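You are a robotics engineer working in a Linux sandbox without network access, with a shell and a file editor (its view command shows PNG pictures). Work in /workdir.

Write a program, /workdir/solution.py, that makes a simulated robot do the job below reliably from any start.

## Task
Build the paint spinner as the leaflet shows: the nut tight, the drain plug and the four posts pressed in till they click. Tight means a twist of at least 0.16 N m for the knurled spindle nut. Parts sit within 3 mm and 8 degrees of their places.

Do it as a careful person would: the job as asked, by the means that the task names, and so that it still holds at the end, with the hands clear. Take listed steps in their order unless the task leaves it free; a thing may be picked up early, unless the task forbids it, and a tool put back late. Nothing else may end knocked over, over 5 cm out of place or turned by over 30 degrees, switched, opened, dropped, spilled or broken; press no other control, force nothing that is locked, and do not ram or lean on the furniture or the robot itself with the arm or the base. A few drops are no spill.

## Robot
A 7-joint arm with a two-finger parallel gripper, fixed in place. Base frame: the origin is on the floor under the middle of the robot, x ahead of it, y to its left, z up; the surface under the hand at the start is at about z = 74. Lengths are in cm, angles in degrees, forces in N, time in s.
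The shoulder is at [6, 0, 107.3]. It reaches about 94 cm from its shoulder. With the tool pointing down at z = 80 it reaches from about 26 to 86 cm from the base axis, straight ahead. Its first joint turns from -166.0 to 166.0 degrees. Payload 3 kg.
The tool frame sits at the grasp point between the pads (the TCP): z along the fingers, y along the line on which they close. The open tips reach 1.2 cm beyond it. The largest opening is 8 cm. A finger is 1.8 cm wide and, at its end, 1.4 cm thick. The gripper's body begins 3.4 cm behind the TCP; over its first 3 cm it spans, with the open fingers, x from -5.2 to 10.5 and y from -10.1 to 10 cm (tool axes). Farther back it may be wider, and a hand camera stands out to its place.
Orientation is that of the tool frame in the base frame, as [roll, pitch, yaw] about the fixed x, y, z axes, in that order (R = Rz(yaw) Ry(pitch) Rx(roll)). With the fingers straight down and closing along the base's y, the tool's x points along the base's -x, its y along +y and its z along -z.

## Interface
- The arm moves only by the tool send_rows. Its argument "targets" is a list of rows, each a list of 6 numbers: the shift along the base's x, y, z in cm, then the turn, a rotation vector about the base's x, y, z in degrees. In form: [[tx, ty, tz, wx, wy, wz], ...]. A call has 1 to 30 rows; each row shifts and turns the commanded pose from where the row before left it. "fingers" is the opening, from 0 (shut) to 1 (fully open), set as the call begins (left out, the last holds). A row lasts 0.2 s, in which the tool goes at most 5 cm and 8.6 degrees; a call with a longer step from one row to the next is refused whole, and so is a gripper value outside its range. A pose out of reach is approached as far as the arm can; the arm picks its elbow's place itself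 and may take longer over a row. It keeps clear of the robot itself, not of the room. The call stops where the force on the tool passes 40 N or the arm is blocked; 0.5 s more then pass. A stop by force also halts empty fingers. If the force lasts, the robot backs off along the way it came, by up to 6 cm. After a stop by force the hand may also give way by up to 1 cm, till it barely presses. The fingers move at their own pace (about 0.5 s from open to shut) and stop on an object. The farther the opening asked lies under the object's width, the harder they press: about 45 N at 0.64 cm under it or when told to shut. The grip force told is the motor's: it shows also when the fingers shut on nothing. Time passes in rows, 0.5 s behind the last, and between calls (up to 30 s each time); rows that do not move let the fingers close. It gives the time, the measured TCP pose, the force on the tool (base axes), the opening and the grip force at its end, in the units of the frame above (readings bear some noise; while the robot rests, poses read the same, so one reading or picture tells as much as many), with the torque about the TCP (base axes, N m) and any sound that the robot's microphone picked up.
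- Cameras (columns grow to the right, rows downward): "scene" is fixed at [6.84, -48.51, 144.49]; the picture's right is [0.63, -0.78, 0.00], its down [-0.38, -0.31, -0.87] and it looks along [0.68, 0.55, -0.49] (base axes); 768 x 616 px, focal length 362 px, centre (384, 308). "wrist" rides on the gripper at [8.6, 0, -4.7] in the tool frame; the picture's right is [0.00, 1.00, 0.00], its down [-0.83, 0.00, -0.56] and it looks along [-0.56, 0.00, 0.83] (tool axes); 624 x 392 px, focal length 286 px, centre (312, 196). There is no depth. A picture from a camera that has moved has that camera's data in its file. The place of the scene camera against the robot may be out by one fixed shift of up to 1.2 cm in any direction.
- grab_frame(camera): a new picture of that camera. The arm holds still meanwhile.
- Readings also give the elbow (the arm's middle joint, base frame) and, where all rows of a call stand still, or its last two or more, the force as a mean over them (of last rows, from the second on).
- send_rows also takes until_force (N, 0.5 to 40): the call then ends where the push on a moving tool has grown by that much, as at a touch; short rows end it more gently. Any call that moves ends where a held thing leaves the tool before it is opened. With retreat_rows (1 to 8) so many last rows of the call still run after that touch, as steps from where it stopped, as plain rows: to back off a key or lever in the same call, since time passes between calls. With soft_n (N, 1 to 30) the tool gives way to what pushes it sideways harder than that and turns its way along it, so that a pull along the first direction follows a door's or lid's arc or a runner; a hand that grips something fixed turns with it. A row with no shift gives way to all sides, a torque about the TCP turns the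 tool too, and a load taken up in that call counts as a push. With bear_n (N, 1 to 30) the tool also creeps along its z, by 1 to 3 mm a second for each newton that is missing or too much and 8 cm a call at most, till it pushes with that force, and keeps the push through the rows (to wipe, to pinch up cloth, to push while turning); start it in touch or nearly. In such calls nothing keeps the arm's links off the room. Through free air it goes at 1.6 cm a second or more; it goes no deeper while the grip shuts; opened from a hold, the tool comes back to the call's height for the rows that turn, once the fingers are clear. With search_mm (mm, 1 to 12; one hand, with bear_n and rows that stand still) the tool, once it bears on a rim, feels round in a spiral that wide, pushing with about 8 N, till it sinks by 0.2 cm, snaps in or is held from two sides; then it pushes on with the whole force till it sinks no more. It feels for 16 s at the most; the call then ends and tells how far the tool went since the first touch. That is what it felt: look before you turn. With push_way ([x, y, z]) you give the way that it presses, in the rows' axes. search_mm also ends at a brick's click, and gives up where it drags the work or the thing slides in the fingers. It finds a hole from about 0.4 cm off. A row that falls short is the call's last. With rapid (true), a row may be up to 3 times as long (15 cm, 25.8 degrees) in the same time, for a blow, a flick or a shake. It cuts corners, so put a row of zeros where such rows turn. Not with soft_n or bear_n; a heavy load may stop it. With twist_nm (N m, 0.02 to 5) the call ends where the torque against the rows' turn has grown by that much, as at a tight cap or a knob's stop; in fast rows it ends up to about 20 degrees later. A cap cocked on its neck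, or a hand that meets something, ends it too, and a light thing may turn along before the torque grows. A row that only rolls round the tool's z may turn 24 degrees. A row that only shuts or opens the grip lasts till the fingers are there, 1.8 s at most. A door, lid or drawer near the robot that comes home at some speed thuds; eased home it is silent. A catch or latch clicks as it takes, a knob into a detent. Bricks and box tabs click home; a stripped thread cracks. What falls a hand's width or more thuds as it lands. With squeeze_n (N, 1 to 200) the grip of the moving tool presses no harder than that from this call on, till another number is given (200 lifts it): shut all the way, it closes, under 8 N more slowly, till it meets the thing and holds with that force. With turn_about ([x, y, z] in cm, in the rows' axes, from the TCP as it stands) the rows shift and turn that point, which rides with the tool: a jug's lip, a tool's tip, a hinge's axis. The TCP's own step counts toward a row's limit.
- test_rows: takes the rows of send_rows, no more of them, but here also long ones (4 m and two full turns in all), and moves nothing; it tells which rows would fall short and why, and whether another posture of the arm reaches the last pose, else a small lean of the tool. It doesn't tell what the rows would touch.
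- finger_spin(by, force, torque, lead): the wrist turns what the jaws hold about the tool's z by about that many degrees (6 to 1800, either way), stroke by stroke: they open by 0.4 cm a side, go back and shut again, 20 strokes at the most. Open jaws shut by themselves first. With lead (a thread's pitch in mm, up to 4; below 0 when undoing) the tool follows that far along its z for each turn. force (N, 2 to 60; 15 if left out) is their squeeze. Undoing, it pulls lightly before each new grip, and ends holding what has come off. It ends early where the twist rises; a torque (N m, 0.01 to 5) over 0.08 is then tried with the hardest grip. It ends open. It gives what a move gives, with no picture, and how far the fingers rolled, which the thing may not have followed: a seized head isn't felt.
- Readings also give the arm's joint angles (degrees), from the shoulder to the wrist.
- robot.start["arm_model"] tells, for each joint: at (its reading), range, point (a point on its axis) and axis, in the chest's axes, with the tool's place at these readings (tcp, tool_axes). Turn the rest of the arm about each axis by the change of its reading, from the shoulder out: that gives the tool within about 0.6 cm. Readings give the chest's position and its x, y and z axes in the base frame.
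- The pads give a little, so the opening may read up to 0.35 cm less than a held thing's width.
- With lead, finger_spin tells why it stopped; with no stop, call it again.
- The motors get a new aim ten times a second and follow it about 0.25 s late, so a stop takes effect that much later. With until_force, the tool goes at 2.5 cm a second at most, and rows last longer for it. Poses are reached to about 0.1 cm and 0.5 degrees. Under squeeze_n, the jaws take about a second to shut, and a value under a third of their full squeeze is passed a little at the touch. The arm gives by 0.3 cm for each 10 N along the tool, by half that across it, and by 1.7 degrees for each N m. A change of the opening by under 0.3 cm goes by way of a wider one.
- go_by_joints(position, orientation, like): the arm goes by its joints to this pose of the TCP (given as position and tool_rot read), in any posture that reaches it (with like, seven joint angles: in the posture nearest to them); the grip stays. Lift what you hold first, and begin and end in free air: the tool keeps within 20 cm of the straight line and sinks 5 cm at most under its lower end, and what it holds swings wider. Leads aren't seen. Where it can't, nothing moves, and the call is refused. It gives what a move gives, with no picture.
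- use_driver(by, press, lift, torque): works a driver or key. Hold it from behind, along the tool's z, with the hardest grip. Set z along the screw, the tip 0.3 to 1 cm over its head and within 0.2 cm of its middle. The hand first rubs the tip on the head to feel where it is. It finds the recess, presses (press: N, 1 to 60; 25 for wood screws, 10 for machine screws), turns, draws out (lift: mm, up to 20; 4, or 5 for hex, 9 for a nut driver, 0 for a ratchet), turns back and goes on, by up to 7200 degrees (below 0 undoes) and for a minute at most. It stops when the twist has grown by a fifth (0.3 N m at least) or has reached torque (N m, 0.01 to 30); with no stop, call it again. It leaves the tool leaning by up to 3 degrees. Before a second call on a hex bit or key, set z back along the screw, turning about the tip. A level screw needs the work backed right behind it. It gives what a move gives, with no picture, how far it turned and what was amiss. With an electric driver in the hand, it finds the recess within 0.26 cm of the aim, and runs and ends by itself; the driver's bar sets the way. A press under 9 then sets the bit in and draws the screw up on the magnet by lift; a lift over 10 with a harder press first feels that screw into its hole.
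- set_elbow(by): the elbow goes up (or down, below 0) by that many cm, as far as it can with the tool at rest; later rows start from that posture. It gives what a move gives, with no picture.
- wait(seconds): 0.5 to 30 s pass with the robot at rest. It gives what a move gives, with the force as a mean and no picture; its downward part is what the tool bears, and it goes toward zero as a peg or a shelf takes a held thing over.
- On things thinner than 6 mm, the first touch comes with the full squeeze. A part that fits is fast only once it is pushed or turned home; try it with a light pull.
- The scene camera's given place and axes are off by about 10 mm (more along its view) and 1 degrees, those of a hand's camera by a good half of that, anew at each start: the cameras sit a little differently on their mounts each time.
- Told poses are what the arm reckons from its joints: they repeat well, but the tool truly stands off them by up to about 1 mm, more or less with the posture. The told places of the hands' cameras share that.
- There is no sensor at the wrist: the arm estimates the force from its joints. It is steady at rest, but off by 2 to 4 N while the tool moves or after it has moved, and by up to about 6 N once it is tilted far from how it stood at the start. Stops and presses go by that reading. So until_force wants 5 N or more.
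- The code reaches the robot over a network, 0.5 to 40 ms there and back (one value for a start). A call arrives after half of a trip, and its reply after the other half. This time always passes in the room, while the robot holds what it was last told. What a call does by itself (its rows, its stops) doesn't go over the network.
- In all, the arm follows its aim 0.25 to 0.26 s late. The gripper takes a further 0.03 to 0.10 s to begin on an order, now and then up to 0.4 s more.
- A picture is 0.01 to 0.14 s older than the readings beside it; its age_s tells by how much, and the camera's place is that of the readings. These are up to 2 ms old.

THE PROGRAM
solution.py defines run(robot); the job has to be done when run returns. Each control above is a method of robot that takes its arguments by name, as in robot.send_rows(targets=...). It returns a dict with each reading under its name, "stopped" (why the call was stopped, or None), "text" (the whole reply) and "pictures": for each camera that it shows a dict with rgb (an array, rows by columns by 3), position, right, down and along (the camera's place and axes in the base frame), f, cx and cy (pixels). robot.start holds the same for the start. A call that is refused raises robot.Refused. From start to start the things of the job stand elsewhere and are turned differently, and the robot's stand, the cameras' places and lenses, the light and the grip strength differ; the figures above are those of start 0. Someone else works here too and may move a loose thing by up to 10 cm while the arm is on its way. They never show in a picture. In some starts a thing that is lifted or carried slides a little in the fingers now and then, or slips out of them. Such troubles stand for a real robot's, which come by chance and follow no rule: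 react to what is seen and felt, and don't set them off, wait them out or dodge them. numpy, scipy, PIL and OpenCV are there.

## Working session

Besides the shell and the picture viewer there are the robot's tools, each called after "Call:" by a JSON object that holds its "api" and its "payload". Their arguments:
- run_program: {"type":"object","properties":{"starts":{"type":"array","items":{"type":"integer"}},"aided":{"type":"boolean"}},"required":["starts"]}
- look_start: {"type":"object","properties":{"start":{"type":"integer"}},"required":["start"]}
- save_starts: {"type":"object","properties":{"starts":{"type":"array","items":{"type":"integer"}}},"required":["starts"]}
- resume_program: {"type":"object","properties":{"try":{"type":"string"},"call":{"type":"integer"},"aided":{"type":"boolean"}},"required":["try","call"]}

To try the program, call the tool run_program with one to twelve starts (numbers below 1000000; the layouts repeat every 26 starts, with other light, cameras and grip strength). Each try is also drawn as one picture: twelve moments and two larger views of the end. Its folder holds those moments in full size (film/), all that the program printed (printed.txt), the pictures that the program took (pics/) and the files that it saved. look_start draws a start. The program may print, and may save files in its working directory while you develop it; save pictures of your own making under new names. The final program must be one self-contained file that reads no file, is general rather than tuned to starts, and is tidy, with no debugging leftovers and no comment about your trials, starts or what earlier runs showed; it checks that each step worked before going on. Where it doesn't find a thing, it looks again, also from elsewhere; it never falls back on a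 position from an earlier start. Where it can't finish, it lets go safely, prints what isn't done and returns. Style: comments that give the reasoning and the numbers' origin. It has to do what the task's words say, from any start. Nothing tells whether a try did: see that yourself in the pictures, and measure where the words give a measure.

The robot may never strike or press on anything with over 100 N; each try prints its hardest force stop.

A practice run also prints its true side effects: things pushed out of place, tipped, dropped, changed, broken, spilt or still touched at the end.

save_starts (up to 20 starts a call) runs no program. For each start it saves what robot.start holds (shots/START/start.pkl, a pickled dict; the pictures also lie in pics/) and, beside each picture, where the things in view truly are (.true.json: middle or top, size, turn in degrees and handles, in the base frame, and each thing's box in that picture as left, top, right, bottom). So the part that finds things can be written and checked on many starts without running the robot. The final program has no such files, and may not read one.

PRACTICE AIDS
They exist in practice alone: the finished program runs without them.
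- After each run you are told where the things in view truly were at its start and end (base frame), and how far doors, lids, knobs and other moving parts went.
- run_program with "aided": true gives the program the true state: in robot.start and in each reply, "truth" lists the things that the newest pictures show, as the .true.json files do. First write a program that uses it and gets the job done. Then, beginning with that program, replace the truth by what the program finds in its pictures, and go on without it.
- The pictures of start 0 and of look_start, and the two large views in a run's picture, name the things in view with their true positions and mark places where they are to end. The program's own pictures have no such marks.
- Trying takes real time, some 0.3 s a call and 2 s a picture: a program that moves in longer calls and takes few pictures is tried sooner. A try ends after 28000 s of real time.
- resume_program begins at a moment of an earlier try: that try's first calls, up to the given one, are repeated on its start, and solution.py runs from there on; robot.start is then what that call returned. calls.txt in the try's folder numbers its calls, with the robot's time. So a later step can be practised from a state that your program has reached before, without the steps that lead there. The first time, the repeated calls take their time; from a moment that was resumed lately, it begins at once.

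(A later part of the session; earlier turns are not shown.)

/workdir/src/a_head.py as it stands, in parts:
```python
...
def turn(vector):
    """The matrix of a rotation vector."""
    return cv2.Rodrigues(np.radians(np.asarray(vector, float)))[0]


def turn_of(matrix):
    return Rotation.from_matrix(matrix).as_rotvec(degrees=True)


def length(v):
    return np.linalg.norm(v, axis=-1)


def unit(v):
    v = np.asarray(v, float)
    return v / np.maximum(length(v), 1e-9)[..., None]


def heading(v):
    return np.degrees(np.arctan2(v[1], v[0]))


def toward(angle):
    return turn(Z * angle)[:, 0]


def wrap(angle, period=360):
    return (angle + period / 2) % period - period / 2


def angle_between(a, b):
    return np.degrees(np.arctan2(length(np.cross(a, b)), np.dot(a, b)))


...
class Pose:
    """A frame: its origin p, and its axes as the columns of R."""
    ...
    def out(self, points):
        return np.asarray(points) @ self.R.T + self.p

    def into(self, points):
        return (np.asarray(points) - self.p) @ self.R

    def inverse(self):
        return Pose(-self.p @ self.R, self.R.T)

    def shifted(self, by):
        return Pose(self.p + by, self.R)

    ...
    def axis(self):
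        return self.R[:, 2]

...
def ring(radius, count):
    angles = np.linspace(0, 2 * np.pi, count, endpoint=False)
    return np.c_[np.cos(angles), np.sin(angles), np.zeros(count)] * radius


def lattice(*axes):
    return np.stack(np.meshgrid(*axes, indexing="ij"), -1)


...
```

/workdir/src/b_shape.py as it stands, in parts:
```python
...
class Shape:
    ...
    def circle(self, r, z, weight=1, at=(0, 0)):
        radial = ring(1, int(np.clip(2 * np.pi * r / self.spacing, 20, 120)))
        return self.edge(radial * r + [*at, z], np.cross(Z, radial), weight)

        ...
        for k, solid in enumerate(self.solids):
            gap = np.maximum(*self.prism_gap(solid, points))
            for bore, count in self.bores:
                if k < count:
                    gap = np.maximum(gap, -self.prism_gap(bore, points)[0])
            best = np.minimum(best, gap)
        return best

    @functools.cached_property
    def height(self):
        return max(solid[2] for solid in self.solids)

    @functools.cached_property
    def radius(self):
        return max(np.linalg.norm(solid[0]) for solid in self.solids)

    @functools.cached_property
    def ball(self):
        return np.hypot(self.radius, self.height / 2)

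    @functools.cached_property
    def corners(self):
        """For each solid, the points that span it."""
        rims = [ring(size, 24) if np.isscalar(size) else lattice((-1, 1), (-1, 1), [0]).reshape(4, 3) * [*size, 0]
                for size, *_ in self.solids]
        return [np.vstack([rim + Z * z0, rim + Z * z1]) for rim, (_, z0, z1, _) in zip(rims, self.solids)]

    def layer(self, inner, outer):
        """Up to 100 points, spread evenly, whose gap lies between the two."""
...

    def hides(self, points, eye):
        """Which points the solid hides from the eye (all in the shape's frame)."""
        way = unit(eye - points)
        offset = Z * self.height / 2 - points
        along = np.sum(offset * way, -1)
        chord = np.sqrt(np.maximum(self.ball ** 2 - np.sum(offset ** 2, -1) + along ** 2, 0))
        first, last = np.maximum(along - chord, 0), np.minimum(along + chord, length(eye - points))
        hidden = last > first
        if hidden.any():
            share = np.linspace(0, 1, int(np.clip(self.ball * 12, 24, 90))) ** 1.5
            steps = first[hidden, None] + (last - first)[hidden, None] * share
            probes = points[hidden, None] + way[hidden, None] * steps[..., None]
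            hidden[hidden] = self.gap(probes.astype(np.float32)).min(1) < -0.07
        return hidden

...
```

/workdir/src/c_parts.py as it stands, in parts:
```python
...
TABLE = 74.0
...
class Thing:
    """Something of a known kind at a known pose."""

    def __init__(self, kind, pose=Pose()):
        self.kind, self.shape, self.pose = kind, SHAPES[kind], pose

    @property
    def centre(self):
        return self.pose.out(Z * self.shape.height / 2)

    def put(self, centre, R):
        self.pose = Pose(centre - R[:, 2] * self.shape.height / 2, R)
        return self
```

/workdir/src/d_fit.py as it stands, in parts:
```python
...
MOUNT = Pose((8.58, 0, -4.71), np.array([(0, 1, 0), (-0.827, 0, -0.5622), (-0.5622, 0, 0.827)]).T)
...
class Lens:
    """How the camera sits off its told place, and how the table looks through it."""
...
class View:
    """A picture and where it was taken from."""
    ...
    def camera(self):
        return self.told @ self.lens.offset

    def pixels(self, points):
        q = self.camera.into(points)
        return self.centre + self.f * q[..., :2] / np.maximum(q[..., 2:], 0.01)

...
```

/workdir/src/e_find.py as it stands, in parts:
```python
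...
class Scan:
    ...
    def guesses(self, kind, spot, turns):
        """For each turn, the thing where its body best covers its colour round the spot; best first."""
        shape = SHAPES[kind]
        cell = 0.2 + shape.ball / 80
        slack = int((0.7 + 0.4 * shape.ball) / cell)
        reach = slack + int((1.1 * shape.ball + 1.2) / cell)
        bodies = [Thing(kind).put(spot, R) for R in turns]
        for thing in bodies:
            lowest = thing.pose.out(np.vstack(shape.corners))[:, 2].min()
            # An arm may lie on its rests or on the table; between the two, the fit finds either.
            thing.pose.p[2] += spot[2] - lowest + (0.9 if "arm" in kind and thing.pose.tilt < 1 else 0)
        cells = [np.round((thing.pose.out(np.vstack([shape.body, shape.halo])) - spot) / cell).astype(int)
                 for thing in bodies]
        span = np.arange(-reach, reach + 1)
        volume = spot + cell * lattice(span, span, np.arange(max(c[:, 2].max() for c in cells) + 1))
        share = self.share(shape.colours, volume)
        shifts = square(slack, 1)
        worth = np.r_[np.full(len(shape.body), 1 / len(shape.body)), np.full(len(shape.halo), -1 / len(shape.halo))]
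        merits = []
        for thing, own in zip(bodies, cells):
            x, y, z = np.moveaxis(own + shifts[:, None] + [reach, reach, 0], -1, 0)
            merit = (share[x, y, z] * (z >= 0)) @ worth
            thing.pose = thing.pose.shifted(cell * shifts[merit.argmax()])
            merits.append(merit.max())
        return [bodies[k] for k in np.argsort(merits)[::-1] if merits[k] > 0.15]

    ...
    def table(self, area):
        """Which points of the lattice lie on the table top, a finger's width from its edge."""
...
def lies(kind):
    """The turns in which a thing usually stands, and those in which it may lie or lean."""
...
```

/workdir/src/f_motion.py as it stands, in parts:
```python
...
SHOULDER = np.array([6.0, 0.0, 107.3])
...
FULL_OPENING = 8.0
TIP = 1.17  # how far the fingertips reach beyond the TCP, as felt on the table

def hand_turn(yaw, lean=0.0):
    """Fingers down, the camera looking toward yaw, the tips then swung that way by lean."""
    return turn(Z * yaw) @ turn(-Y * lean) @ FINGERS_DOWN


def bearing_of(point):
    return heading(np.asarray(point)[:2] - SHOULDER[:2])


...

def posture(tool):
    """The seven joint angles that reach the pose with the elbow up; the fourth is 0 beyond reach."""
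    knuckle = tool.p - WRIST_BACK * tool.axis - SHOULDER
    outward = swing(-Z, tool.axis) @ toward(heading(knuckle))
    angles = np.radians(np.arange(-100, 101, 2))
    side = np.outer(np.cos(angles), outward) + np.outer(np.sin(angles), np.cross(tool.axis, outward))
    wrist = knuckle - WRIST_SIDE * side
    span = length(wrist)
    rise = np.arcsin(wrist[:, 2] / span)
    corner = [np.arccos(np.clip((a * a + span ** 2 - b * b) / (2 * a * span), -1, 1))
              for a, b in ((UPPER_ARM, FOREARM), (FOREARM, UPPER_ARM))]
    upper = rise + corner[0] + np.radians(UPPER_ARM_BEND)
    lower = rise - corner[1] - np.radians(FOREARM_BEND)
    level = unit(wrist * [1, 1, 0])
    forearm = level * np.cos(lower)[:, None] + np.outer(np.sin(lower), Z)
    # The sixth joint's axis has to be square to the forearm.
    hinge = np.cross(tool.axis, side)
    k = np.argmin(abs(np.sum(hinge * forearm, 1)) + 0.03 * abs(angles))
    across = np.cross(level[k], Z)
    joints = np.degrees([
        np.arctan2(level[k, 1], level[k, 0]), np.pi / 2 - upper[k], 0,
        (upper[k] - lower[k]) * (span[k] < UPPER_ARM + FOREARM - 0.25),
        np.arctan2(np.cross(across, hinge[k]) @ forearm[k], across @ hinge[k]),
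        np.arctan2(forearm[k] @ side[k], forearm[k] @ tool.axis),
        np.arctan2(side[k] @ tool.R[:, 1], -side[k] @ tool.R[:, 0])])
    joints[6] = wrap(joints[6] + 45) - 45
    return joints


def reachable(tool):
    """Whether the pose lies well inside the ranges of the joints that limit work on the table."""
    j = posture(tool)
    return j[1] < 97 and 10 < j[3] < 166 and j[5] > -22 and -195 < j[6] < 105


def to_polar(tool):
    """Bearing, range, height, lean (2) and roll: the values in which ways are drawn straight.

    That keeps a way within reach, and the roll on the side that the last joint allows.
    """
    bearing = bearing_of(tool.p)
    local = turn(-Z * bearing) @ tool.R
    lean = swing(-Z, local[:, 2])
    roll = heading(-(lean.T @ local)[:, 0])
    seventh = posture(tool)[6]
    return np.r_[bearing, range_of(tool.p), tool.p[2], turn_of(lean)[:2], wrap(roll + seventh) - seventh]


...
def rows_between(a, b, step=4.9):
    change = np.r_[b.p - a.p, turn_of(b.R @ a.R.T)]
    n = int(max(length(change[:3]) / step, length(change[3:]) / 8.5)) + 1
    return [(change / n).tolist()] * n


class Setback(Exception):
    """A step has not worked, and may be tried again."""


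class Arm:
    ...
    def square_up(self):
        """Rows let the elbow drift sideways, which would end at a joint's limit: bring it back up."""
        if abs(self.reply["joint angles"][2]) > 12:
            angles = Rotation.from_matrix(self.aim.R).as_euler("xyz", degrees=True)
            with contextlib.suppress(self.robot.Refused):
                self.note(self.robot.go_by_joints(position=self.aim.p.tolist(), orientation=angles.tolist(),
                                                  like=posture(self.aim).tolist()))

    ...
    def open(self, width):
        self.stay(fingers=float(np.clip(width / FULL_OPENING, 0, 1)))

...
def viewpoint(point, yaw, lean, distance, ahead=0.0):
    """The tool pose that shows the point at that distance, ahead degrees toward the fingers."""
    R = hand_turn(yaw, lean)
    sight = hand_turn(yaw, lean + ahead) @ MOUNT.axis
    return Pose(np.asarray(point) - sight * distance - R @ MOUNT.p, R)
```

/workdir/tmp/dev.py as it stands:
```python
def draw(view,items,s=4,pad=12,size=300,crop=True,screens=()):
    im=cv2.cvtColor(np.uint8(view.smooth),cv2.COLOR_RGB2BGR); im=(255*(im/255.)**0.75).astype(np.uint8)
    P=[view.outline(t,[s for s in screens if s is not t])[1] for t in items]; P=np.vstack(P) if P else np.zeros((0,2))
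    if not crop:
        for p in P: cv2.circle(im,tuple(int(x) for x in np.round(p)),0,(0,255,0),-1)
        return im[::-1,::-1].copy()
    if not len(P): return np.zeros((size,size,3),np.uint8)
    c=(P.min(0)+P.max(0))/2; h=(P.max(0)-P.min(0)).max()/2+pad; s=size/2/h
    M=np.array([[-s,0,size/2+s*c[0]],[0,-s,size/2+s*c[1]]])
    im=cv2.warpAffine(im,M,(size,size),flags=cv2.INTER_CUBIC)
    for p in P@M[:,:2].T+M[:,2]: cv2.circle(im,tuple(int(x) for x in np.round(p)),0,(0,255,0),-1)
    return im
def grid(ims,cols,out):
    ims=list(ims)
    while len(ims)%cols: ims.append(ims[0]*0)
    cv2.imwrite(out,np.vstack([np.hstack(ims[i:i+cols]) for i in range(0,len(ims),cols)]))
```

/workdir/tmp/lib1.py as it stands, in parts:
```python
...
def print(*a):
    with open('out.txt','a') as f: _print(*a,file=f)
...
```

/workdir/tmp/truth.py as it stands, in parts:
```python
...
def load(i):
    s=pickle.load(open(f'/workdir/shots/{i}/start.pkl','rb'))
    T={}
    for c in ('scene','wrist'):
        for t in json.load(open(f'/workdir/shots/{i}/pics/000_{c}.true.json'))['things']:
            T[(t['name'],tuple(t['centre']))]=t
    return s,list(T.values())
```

```bash
cd /workdir && sed -i "s/01\[67\]_start/016_start/" tmp/data.py && cat > tmp/v.py <<'EOF'
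exec(open('tmp/data.py').read())
L=pickle.load(open('runs/017_start0/log.pkl','rb')); ims=[]
for p,R,o,pic in L:
    v=View(pic,Lens(),o); T=Pose(p,R); s=2.6; c=v.pixels(T.out([0,0,-8])); M=np.array([[s,0,350-s*c[0]],[0,s,350-s*c[1]]])
    im=cv2.warpAffine(cv2.cvtColor(np.uint8(255*(pic['rgb']/255)**.6),cv2.COLOR_RGB2BGR),M,(700,700),flags=cv2.INTER_CUBIC)
    k=np.argmax(abs(R.T@v.camera.axis)); ax=[i for i in range(3) if i!=k]
    for a in range(-12,13,2):
        for b in (range(-24,3,2) if k!=2 else range(-12,13,2)):
            q=np.zeros(3); q[2]=-4; q[ax]=a,b; u=v.pixels(T.out(q))@M[:,:2].T+M[:,2]
            cv2.circle(im,tuple(int(x) for x in u),2 if a==0 or b==0 else 1,(0,0,255) if a==0 or b%10==0 else (0,255,0),-1)
    ims.append(im)
grid(ims[:4],2,'tmp/a.png'); print(len(ims))
EOF
python tmp/v.py
```

```text
4
```

View /workdir/tmp/a.png

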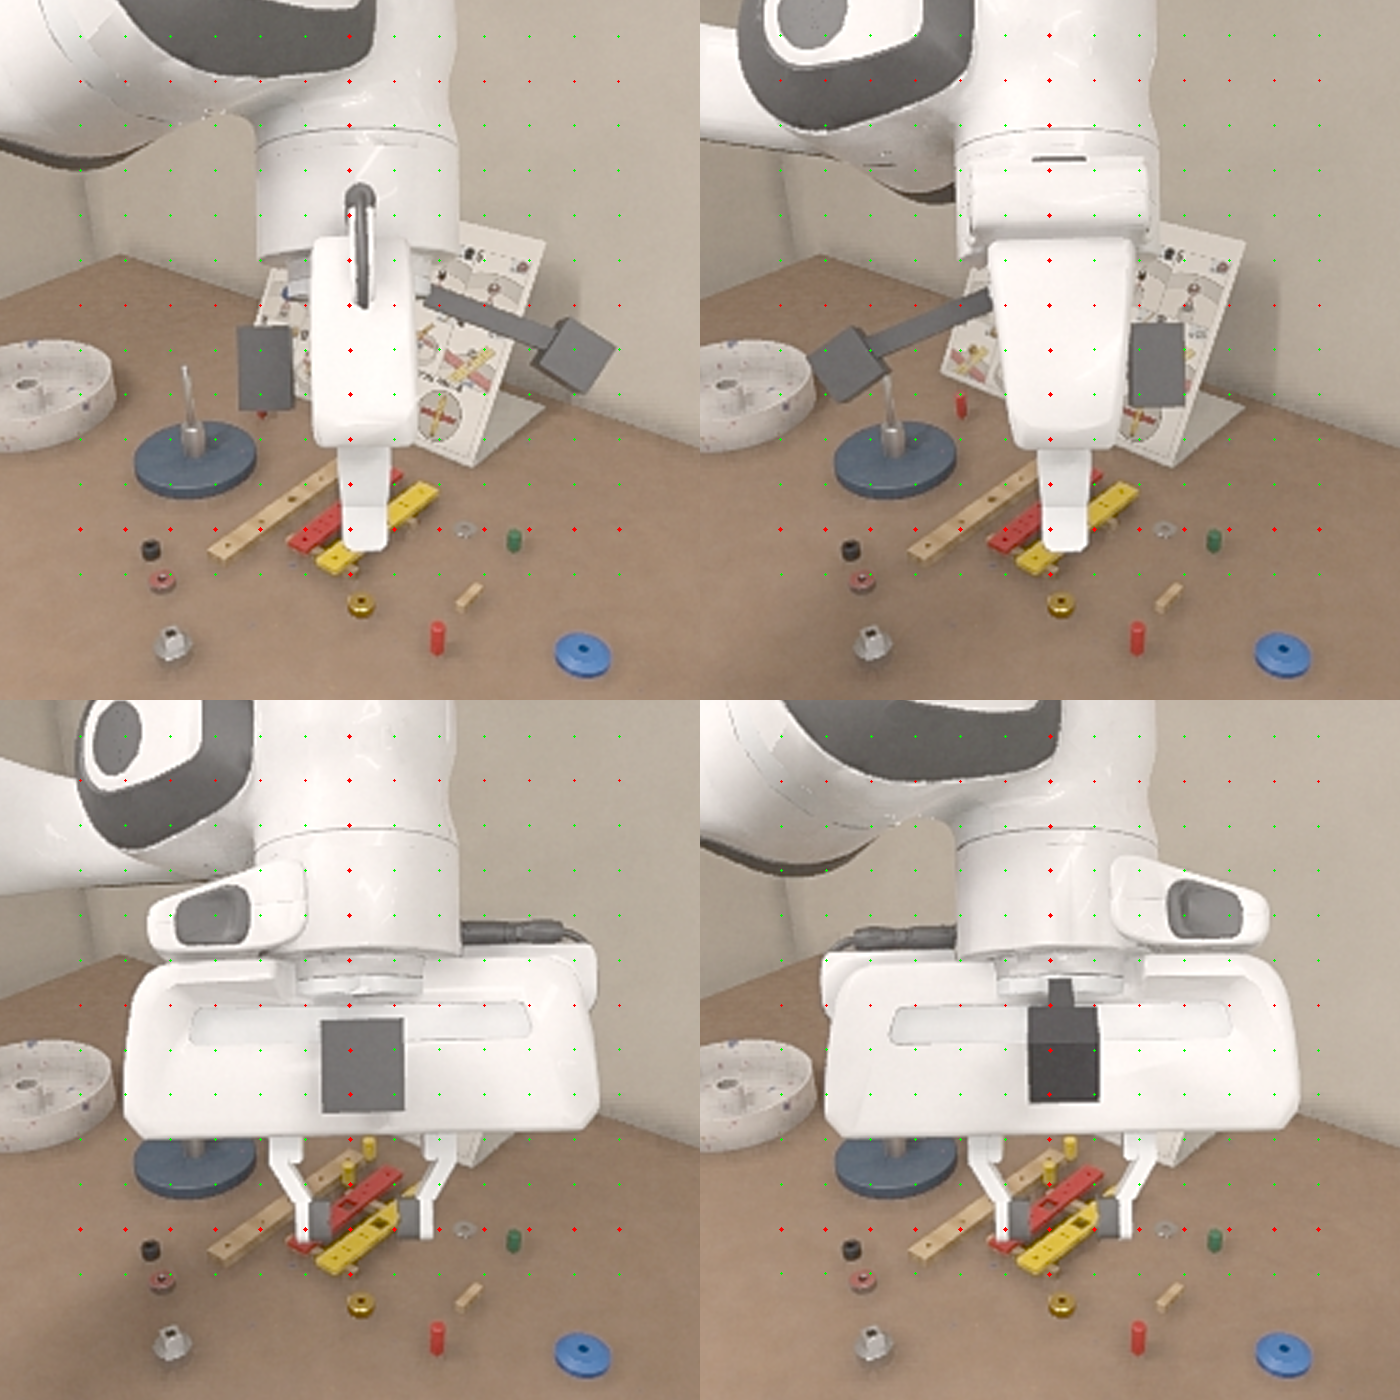

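```bash
cd /workdir && python - <<'EOF'
s=open('src/b_shape.py').read()
s=s.replace('''    def hides(self''','''    @functools.cached_property
    def skin(self):
        """Points on the solids' upper and lower faces, closer together than a finger is thick."""
        step, faces = max(0.9, self.ball / 10), []
        for corners in self.corners:
            for rim in np.split(corners, 2):
                half = rim.max(0)
                spans = [np.linspace(-h, h, int(2 * h / step) + 2) for h in half[:2]]
                faces.append(lattice(*spans, half[2:]).reshape(-1, 3))
        points = np.vstack([*faces, *self.corners, self.points[::2]])
        return points[self.gap(points) < 0.02]

    def hides(self''')
open('src/b_shape.py','w').write(s)

s=open('src/c_parts.py').read()
s=s.replace('''    def put(self''','''    @property
    def lowest(self):
        return self.pose.out(np.vstack(self.shape.corners))[:, 2].min()

    def put(self''')
open('src/c_parts.py','w').write(s)
s=open('src/e_find.py').read()
s=s.replace("            lowest = thing.pose.out(np.vstack(shape.corners))[:, 2].min()\n","").replace("spot[2] - lowest","spot[2] - thing.lowest")
open('src/e_find.py','w').write(s)

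s=open('src/f_motion.py').read()
s=s.replace('''def posture(tool):
    """The seven joint angles that reach the pose with the elbow up; the fourth is 0 beyond reach."""
''','''Posture = collections.namedtuple("Posture", "joints wrist forearm")


def posture(tool):
    """The arm with its elbow up: its joint angles (the fourth 0 beyond reach) and two links' frames."""
''')
s=s.replace('''    return joints


def reachable(tool):
    """Whether the pose lies well inside the ranges of the joints that limit work on the table."""
    j = posture(tool)
    return j[1] < 97 and 10 < j[3] < 166 and j[5] > -22 and -195 < j[6] < 105
''','''    frames = [np.c_[np.cross(hinge[k], z), hinge[k], z] for z in (tool.axis, forearm[k])]
    return Posture(joints, *(Pose(SHOULDER + wrist[k], R) for R in frames))


def strain(tool):
    """0 for a pose in easy reach, growing toward the joints' ends, and endless beyond them."""
    j = posture(tool).joints
    spare = np.array([97 - j[1], j[3] - 33, 168 - j[3], 110 - abs(j[4]), j[5] + 24, j[6] + 198, 108 - j[6]])
    return np.inf if spare.min() < 0 else np.sum(np.maximum(1 - spare / 20, 0))
''')
s=s.replace("seventh = posture(tool)[6]","seventh = posture(tool).joints[6]").replace("like=posture(self.aim).tolist()","like=posture(self.aim).joints.tolist()")
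a=s.index("class Setback")
s=s[:a]+'''def viewpoint(point, yaw, lean, distance):
    """The tool pose that has the point in the middle of the picture, at that distance."""
    R = hand_turn(yaw, lean)
    return Pose(point - R @ MOUNT.out(Z * distance), R)


class Setback(Exception):
    """A step has not worked, and may be tried again."""


class Arm:
    """The robot's controls, with the latest readings and the pose that was last commanded."""

    def __init__(self, robot):
        self.robot, self.lens, self.heard = robot, Lens(), ""
        self.note(robot.start)
        self.aim = self.pose

    def note(self, reply):
        self.reply = reply
        self.pose = Pose(reply["position"],
                         Rotation.from_euler("xyz", reply["tool_rot"], degrees=True).as_matrix())
        self.opening = reply["grip_width"]
        self.force = np.array(reply.get("mean force", reply["force"]), float)
        self.stopped = reply["stopped"] or ""
        self.heard += str(reply.get("heard", ""))

    def send(self, rows, goal, **options):
        """Runs the rows that lead to the goal; tells whether the tool got there."""
        for k in range(0, len(rows), 30):
            self.note(self.robot.send_rows(targets=rows[k:k + 30], **options))
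            if self.stopped:
                break
        arrived = not self.stopped and self.near(goal, 0.5, 2.5)
        self.aim = goal if arrived else self.pose
        return arrived

    def near(self, goal, distance, angle):
        return length(goal.p - self.pose.p) < distance and length(turn_of(goal.R @ self.pose.R.T)) < angle

    def follow(self, poses, step=4.9, **options):
        rows = [row for a, b in zip([self.aim] + poses, poses) for row in rows_between(a, b, step)]
        return self.send(rows, poses[-1], **options)

    def settle(self, goal, within=0.04):
        """Makes up for what the joints' friction leaves short of a nearby goal."""
        for _ in range(4):
            if not self.near(goal, within, 0.4):
                self.send(rows_between(self.pose, goal, 0.5), goal)
        self.aim = goal

    def feel(self, goal, step, force=6):
        """Goes to the goal unless it meets something; 6 N is just over the force's error."""
        return self.follow([goal], step, until_force=force)

    def press(self, force, search):
        """Bears down, and feels round for a way in if the part sits on a rim."""
        self.send([STILL] * 3, self.aim, bear_n=force, search_mm=search, push_way=[0, 0, -1])
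        self.aim = self.pose

    def square_up(self, limit):
        """Rows let the elbow drift sideways, which would end at a joint's limit: bring it back up."""
        if abs(self.reply["joint angles"][2]) > limit:
            angles = Rotation.from_matrix(self.aim.R).as_euler("xyz", degrees=True)
            with contextlib.suppress(self.robot.Refused):
                self.note(self.robot.go_by_joints(position=self.aim.p.tolist(), orientation=angles.tolist(),
                                                  like=posture(self.aim).joints.tolist()))

    def open(self, width):
        self.send([STILL] * 2, self.aim, fingers=float(min(width / FULL_OPENING, 1)))

    def shut(self, squeeze):
        self.send([STILL] * 6, self.aim, fingers=0.0, squeeze_n=squeeze)

    def look(self):
        return View(self.robot.grab_frame(camera="wrist")["pictures"]["wrist"], self.lens, self.opening)


'''
s=s.replace("TIP = 1.17","STILL = [0.0] * 6\nTIP = 1.17")
open('src/f_motion.py','w').write(s)
EOF
cat > src/g_plan.py <<'EOF'
# ---------------------------------------------------------------- room for the hand

# Boxes as (low corner, high corner), measured in pictures of the robot. Those of the hand are in
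# the tool's frame and mirrored in y; a finger's y counts from its pad.
FINGER = np.array([[(-0.9, 0, -1), (0.9, 1.45, TIP)], [(-1.05, 0.3, -2), (1.05, 2.1, -0.8)],
                   [(-1.15, 0.9, -3.5), (1.15, 2.7, -1.8)]])
HAND = np.array([[(-2, -10.2, -6), (2, 10.2, -3.45)], [(-2.8, -10.3, -12), (2.8, 10.3, -6)],
                 [(-5.3, -1.8, -9), (0, 1.8, -4.9)], [(0, -0.7, -11), (9, 0.7, -6.5)],
                 [(-4, -9.6, -16.5), (4, 9.6, -11.8)], [(-4.5, -4.5, -21), (4.5, 4.5, -11.5)]])
CAMERA = np.array([[(-1.5, -1.5, -3.5), (1.5, 1.5, 0)]])
WRIST = np.array([[(-5, -5.7, -8), (9, 5.7, 5.2)]])
FOREARM_BOXES = np.array([[(-5.5, -13, -24), (5.5, -4, 5.5)], [(-6, -6, -40), (6, 6, -12)]])
TIGHTEST, AMPLE = 0.1, 0.7  # room that will just do, and room that leaves no doubt


def box_gap(boxes, points):
    return np.maximum(boxes[:, :1] - points, points - boxes[:, 1:]).max(-1).min(initial=np.inf)


def box_bottom(boxes, frame):
    return frame.p[2] + (boxes * frame.R[2]).min(1).sum(-1).min()


class Obstacles:
    """Things as points. Each counts as solid down to the table, so a free pose is free above too."""

    def __init__(self, things, lens):
        self.lens, layers = lens, []
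        for thing in things:
            skin = thing.pose.out(thing.shape.skin)
            layers += [skin - Z * drop for drop in np.arange(0, 1 if thing.kind == "leaflet" else 15, 2)]
        points = np.vstack(layers)
        points = points[points[:, 2] > TABLE + 0.1]
        # One point in each small cell will do; the highest, since the hand comes from above.
        points = points[np.argsort(-points[:, 2])]
        self.points = points[np.unique(np.round(points / [0.15, 0.15, 1.5]), axis=0, return_index=True)[1]]
        self.high = self.points[self.points[:, 2] > TABLE + 3]

    def room(self, tool, opening, closed=None):
        """The least gap round the robot while the fingers go between the two openings.

        Gaps count for less the less exactly that part of the robot is known.
        """
        near = self.points[length(self.points - tool.out(-Z * 8)) < 17]
        local, camera, arm = tool.into(near), tool @ MOUNT @ self.lens.offset, posture(tool)
        fingers = FINGER + np.outer([opening if closed is None else closed, opening], Y) / 2
        gaps = [box_gap(fingers, np.where(Y > 0, abs(local), local)[length(local) < 9])]
        for boxes, frame, points, doubt in ((HAND, tool, near, 1.5), (CAMERA, camera, near, 1.5),
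                                            (WRIST, arm.wrist, self.high, 3),
                                            (FOREARM_BOXES, arm.forearm, self.high, 3)):
            bottom = box_bottom(boxes, frame)
            gaps.append(min(bottom - TABLE, box_gap(boxes, frame.into(points[points[:, 2] > bottom - 5]))) / doubt)
        return min(gaps)

    def gap(self, shape, pose):
        return shape.gap(pose.into(self.points)).min()

    def cost(self, tool, opening, closed=None):
        """How awkward the pose is: 0 if easy, endless if it can't be taken."""
        effort = strain(tool)
        room = self.room(tool, opening, closed) if effort < np.inf else 0
        return effort + 5 * max(AMPLE - room, 0) ** 2 if room >= TIGHTEST else np.inf


# ---------------------------------------------------------------- choosing grips

# Where a part is held: its width there, the wall's stretch along its axis, a point in that
# stretch, and how far beyond the TCP that point lies. Pins and arms are held so high that the
# fingertips stay above what they are set on.
Hold = collections.namedtuple("Hold", "width low high point depth")
HOLDS = {
    "bowl": Hold(0.35, 2, 5, 3.6, 0),
    "plug": Hold(1.6, 0.5, 2.7, 2.6, 0),
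    "sleeve": Hold(2.2, 0, 1.5, 0.75, 0.45),
    "bearing": Hold(3.0, 0, 1, 0.5, 0.45),
    "shield": Hold(5.4, 0, 0.8, 0.4, 0.45),
    "hub": Hold(3.8, 0, 1.6, 1.2, 0.3),
    "red arm": Hold(2.8, 0, 0.8, 0.4, 0.95),
    "yellow arm": Hold(2.8, 0, 0.8, 0.4, 0.95),
    "washer": Hold(2.8, 0, 0.2, 0.1, 0.6),
    "nut": Hold(2.8, 0, 1.4, 0.9, 0.45),
    "red post": Hold(1.5, 0.7, 4.1, 3.3, 0),
    "yellow post": Hold(1.5, 0.7, 3.3, 2.6, 0),
}
LEANS = (3, 6, 10, 15, 20, 25, 30, 35, 40, 45, 50, 55, 60)
PLAY = 0.9  # how much wider than a part the fingers open

# A pose that a part may be brought to, how unwelcome it is, and from how high it may slide there.
Target = collections.namedtuple("Target", "pose cost slack", defaults=(0, 0))
# grip is the tool's pose in the part's frame; release is the part's pose when it is let go.
Plan = collections.namedtuple("Plan", "cost grip width opening target release")


def grips(part, floor):
    """Yields (cost, tool pose, width) for the ways in which the part can be held where it is."""
    hold, pose = HOLDS[part.kind], part.pose
    middle = pose.out(Z * hold.point)
    if part.kind == "bowl":
        pinches = [(middle + 11.85 * way, side * way, 0) for way in ring(1, 36) @ pose.R.T for side in (1, -1)]
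    elif "arm" in part.kind:
        across = pose.R[:, 1] if abs(pose.R[2, 1]) < 0.25 else unit(np.cross(Z, pose.R[:, 0]))
        pinches = [(middle + along * pose.R[:, 0], side * across, 0.15 * abs(along))
                   for along in (0, 1, -1, 2, -2, 3.5, -3.5) for side in (1, -1)]
    else:
        level = unit(np.cross(Z, pose.axis)) if pose.tilt > 5 else toward(bearing_of(pose.p))
        level = unit(level - pose.axis * (level @ pose.axis))
        pinches = [(middle, turn(pose.axis * spin) @ level, 0) for spin in range(0, 360, 10)]
    wall = pose.out(np.outer(np.linspace(hold.low, hold.high, 12), Z)) - middle
    thin = part.kind == "washer" and pose.tilt < 10
    for point, across, cost in pinches:
        if abs(across[2]) > 0.3:
            continue
        down = unit(across * across[2] - Z)
        width = np.ptp(pose.out(part.shape.corners[0]) @ across) if "arm" in part.kind else hold.width
        for lean in (0, *LEANS, *-np.array(LEANS)):
            R = np.c_[np.cross(across, down), across, down] @ turn(Y * lean)
            for aside in (0,) if part.shape.ball > 4 else (0, 0.5, -0.5):
                tool = Pose(point - R @ [aside, 0, hold.depth], R)
                tips = TIP * -R[2, 2] + 0.9 * abs(R[2, 0]) + (width / 2 + 2) * abs(R[2, 1])
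                tool.p[2] = max(tool.p[2], floor + tips + (0.02 if thin else 0.18))
                x, _, z = tool.into(point + wall).T
                bite = np.min([0.9 - abs(x), TIP - z, z + 1], 0).max()
                if bite > (0.1 if thin else 0.25):
                    skew = min(angle_between(-tool.axis, pose.axis), 90)
                    yield (cost + (abs(lean) + skew) / 40 + abs(aside) + 4 * abs(across[2]), tool, width)


def best_release(grip, width, targets, obstacles):
    """The cheapest of the targets for this grip: (cost, target, the part's pose when let go)."""
    best = np.inf, None, None
    for target in sorted(targets, key=lambda target: target.cost):
        tool = target.pose @ grip
        if target.cost >= best[0] or tool.axis[2] > -0.35:
            continue
        # The wrist's roll costs a little, which keeps the camera on the robot's side.
        roll = abs(wrap(heading(-tool.R[:, 0]) - bearing_of(tool.p))) / 600
        if target.cost + roll + strain(tool) >= best[0]:
            continue
        for lift in np.linspace(0, target.slack, int(np.ceil(target.slack / 0.5)) + 1)[::-1]:
            cost = target.cost + roll + 0.3 * lift + obstacles.cost(tool.shifted(Z * lift), width + PLAY, width)
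            if cost == np.inf:
                break
            if cost < best[0]:
                best = cost, target.pose, target.pose.shifted(Z * lift)
    return best


def plan(part, floor, targets, obstacles):
    """The best way to take the part to one of the targets in one grip, if there is any."""
    picks, best = [], None
    for cost, tool, width in sorted(grips(part, floor), key=lambda grip: grip[0]):
        if best and cost > picks[0] + 2:
            break
        grip = part.pose.inverse() @ tool
        for play in (2 * PLAY if part.kind == "bowl" else PLAY, PLAY / 2):
            total = cost + obstacles.cost(tool, width + play, width) + (0.8 if play < PLAY else 0)
            if total < np.inf:
                break
        else:
            continue
        # Grips of a round part that differ only by a turn about its axis are let go alike.
        release = best_release(grip, width, targets, obstacles) if not best or total + picks[1] < best.cost else [np.inf]
        if total + release[0] < (best.cost if best else np.inf):
            best = Plan(total + release[0], grip, width, width + play, *release[1:])
            picks = total, release[0] - 0.3
    return best


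EOF
cat tmp/truth.py | head -30
```

```text
import json,pickle,numpy as np
def load(i):
    s=pickle.load(open(f'/workdir/shots/{i}/start.pkl','rb'))
    T={}
    for c in ('scene','wrist'):
        for t in json.load(open(f'/workdir/shots/{i}/pics/000_{c}.true.json'))['things']:
            T[(t['name'],tuple(t['centre']))]=t
    return s,list(T.values())
```

```bash
cd /workdir && ls . src tmp && wc -l src/*.py && cat src/a_head.py src/b_shape.py
```

```text
.:
pics
runs
shots
solution.py
src
start0
tmp

src:
a_head.py
b_shape.py
c_parts.py
d_fit.py
e_find.py
f_motion.py
g_plan.py

tmp:
a.png
b.png
c.png
cal0.pkl
cal0.py
col.pkl
col.py
collect_main.py
data.py
det.py
det.sh
det_0.pkl
det_1.pkl
det_10.pkl
det_11.pkl
det_13.pkl
det_16.pkl
det_18.pkl
det_2.pkl
det_3.pkl
det_4.pkl
det_5.pkl
det_7.pkl
dev.py
dims.py
geo.py
lens2.pkl
lens2b.pkl
lib0.py
lib1.py
maps.py
mask_0.png
mask_1.png
mask_10.png
mask_11.png
mask_13.png
mask_16.png
mask_18.png
mask_2.png
mask_3.png
mask_4.png
mask_5.png
mask_7.png
measure.py
measure2.py
o1.txt
o2.txt
probe_main.py
sheet.py
truth.py
v.py
  118 src/a_head.py
  164 src/b_shape.py
   69 src/c_parts.py
  255 src/d_fit.py
  131 src/e_find.py
  179 src/f_motion.py
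  168 src/g_plan.py
 1084 total
"""Builds the paint spinner of the leaflet with a 7-joint arm and its hand camera.

Order (the leaflet's): bowl, drain plug, sleeve, bearing, shield, hub, red arm, yellow arm
across it, washer, nut, and each post into the arm of its own colour.

Things are found by colour, then measured by laying the edges of their known shapes on the
edges in the pictures. The same fit tells how a part sits in the fingers and whether it has
come to sit at its place. Lengths are in cm, angles in degrees, forces in N.
"""
import collections
import contextlib
import copy
import functools

import cv2
import numpy as np
from scipy import ndimage
from scipy.spatial.transform import Rotation
from scipy.stats import qmc

X, Y, Z = np.eye(3)


# ---------------------------------------------------------------- geometry

def turn(vector):
    """The matrix of a rotation vector."""
    return cv2.Rodrigues(np.radians(np.asarray(vector, float)))[0]


def turn_of(matrix):
    return Rotation.from_matrix(matrix).as_rotvec(degrees=True)


def length(v):
    return np.linalg.norm(v, axis=-1)


def unit(v):
    v = np.asarray(v, float)
    return v / np.maximum(length(v), 1e-9)[..., None]


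def heading(v):
    return np.degrees(np.arctan2(v[1], v[0]))


def toward(angle):
    return turn(Z * angle)[:, 0]


def wrap(angle, period=360):
    return (angle + period / 2) % period - period / 2


def angle_between(a, b):
    return np.degrees(np.arctan2(length(np.cross(a, b)), np.dot(a, b)))


def swing(a, b):
    """The smallest rotation that takes direction a to direction b."""
    axis = np.cross(a, b)
    if length(axis) < 1e-9:
        axis = np.cross(a, X if abs(a[0]) < 0.9 else Y)
    return turn(unit(axis) * angle_between(a, b))


class Pose:
    """A frame: its origin p, and its axes as the columns of R."""

    def __init__(self, p=(0, 0, 0), R=np.eye(3)):
        self.p, self.R = np.array(p, float), np.array(R, float)

    def __matmul__(self, other):
        return Pose(self.out(other.p), self.R @ other.R)

    def out(self, points):
        return np.asarray(points) @ self.R.T + self.p

    def into(self, points):
        return (np.asarray(points) - self.p) @ self.R

    def inverse(self):
        return Pose(-self.p @ self.R, self.R.T)

    def shifted(self, by):
        return Pose(self.p + by, self.R)

    @property
    def axis(self):
        return self.R[:, 2]

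    @property
    def tilt(self):
        return angle_between(self.axis, Z)

    @property
    def yaw(self):
        return heading(self.R[:, 0])


def ring(radius, count):
    angles = np.linspace(0, 2 * np.pi, count, endpoint=False)
    return np.c_[np.cos(angles), np.sin(angles), np.zeros(count)] * radius


def lattice(*axes):
    return np.stack(np.meshgrid(*axes, indexing="ij"), -1)


def without(things, *left_out):
    return [thing for thing in things if thing not in left_out]


def upright(p, yaw=0.0):
    return Pose(p, turn(Z * yaw))


# ---------------------------------------------------------------- shapes

# The colours that pixels are sorted into, as bits; BARE is the table's.
BARE, WOOD, GREY, BLACK, SLATE, BLUE, GREEN, RED, YELLOW, KNOWN = (1 << k for k in range(10))


class Shape:
    """A solid made of drums and blocks less its bores, with the edges that a picture shows.

    Its frame has z along the axis and the origin in the middle of the underside. It is looked for
    by its colour, and may show the other colours too.
    """

    def __init__(self, colour, others=0):
        self.colour, self.colours, self.spacing = colour, colour | others, 0.15
        self.solids, self.bores, self.walls = [], [], []
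        self.points, self.tangents = np.zeros((0, 3)), np.zeros((0, 3))
        self.weights = np.zeros(0)

    def edge(self, points, tangents, weight):
        if weight:
            self.points = np.vstack([self.points, points])
            self.tangents = np.vstack([self.tangents, np.broadcast_to(tangents, points.shape)])
            self.weights = np.r_[self.weights, np.full(len(points), float(weight))]
        return self

    def circle(self, r, z, weight=1, at=(0, 0)):
        radial = ring(1, int(np.clip(2 * np.pi * r / self.spacing, 20, 120)))
        return self.edge(radial * r + [*at, z], np.cross(Z, radial), weight)

    def line(self, a, b, weight=1):
        a, b = np.array(a, float), np.array(b, float)
        n = int(np.clip(length(b - a) / self.spacing, 4, 50))
        return self.edge(a + np.outer((np.arange(n) + 1) / (n + 1), b - a), unit(b - a), weight)

    def rectangle(self, half, z, weight=1):
        corners = [(half[0] * i, half[1] * j, z) for i, j in ((1, 1), (-1, 1), (-1, -1), (1, -1))]
        for k in range(4):
            self.line(corners[k - 1], corners[k], weight)
        return self

    def drum(self, r, z0, z1, low=0.5, top=1, wall=1, bevel=0.0):
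        """A cylinder; low, top and wall say how much its rims and its outline count."""
        self.solids.append((r, z0, z1, (0, 0)))
        if wall:
            n = int(np.clip((z1 - z0) / self.spacing, 3, 30))
            self.walls.append((r, np.linspace(z0, z1, n + 2)[1:-1], wall))
        return self.circle(r - bevel, z0 + bevel, low).circle(r - bevel, z1 - bevel, top)

    def block(self, half, z0, z1, low=0.5, top=1, wall=1):
        self.solids.append((half, z0, z1, (0, 0)))
        for i, j in ((1, 1), (-1, 1), (-1, -1), (1, -1)):
            self.line((half[0] * i, half[1] * j, z0), (half[0] * i, half[1] * j, z1), wall)
        return self.rectangle(half, z0, low).rectangle(half, z1, top)

    def bore(self, size, z0, z1, at=(0, 0), top=1, low=0.2):
        """A round or square hole through the solids given so far."""
        self.bores.append(((size, z0 - 0.01, z1 + 0.01, at), len(self.solids)))
        if np.isscalar(size):
            return self.circle(size, z1, top, at).circle(size, z0, low, at)
        return self.rectangle(size, z1, top).rectangle(size, z0, low)

    @staticmethod
    def prism_gap(prism, points):
        size, z0, z1, at = prism
        x, y, z = points[..., 0] - at[0], points[..., 1] - at[1], points[..., 2]
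        if np.isscalar(size):
            side = np.sqrt(x * x + y * y) - size
        else:
            side = np.maximum(abs(x) - size[0], abs(y) - size[1])
        return side, np.maximum(z0 - z, z - z1)

    def gap(self, points):
        """About how far the points are from the solid; below 0 inside it."""
        best = np.full(points.shape[:-1], np.inf)
        for k, solid in enumerate(self.solids):
            gap = np.maximum(*self.prism_gap(solid, points))
            for bore, count in self.bores:
                if k < count:
                    gap = np.maximum(gap, -self.prism_gap(bore, points)[0])
            best = np.minimum(best, gap)
        return best

    def height(self):
        return max(solid[2] for solid in self.solids)

    def radius(self):
        return max(np.linalg.norm(solid[0]) for solid in self.solids)

    def ball(self):
        return np.hypot(self.radius, self.height / 2)

    def corners(self):
        """For each solid, the points that span it."""
        rims = [ring(size, 24) if np.isscalar(size) else lattice((-1, 1), (-1, 1), [0]).reshape(4, 3) * [*size, 0]
                for size, *_ in self.solids]
        return [np.vstack([rim + Z * z0, rim + Z * z1]) for rim, (_, z0, z1, _) in zip(rims, self.solids)]

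    def layer(self, inner, outer):
        """Up to 100 points, spread evenly, whose gap lies between the two."""
        reach = abs(np.vstack(self.corners)).max(0) + max(outer, 0)
        points = qmc.scale(qmc.Halton(3, scramble=False).random(4000), [*-reach[:2], -max(outer, 0)], reach)
        gap = self.gap(points)
        return points[(gap > inner) & (gap < outer)][:100]

    def body(self):
        return self.layer(-np.inf, -0.07)

    def halo(self):
        return self.layer(0.2 + self.ball / 20, 0.6 + self.ball / 10)

    def skin(self):
        """Points on the solids' upper and lower faces, closer together than a finger is thick."""
        step, faces = max(0.9, self.ball / 10), []
        for corners in self.corners:
            for rim in np.split(corners, 2):
                half = rim.max(0)
                spans = [np.linspace(-h, h, int(2 * h / step) + 2) for h in half[:2]]
                faces.append(lattice(*spans, half[2:]).reshape(-1, 3))
        points = np.vstack([*faces, *self.corners, self.points[::2]])
        return points[self.gap(points) < 0.02]

    def hides(self, points, eye):
        """Which points the solid hides from the eye (all in the shape's frame)."""
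        way = unit(eye - points)
        offset = Z * self.height / 2 - points
        along = np.sum(offset * way, -1)
        chord = np.sqrt(np.maximum(self.ball ** 2 - np.sum(offset ** 2, -1) + along ** 2, 0))
        first, last = np.maximum(along - chord, 0), np.minimum(along + chord, length(eye - points))
        hidden = last > first
        if hidden.any():
            share = np.linspace(0, 1, int(np.clip(self.ball * 12, 24, 90))) ** 1.5
            steps = first[hidden, None] + (last - first)[hidden, None] * share
            probes = points[hidden, None] + way[hidden, None] * steps[..., None]
            hidden[hidden] = self.gap(probes.astype(np.float32)).min(1) < -0.07
        return hidden

    def outline(self, eye):
        """The edge points that the eye sees, with their tangents and weights."""
        points, tangents, weights = [self.points], [self.tangents], [self.weights]
        for r, heights, weight in self.walls:
            if length(eye[:2]) > r * 1.2:
                spread = np.degrees(np.arccos(r / length(eye[:2])))
                for side in (-spread, spread):
                    points.append(toward(heading(eye) + side) * r + np.outer(heights, Z))
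                    tangents.append(np.tile(Z, (len(heights), 1)))
                    weights.append(np.full(len(heights), float(wall_share(eye) * weight)))
        points, tangents, weights = np.vstack(points), np.vstack(tangents), np.hstack(weights)
        seen = ~self.hides(points, eye)
        return points[seen], tangents[seen], weights[seen]


def wall_share(eye):
    """A wall seen almost end on covers few pixels, and counts for less."""
    return min(1.0, 1.5 * length(eye[:2]) / length(eye))
```

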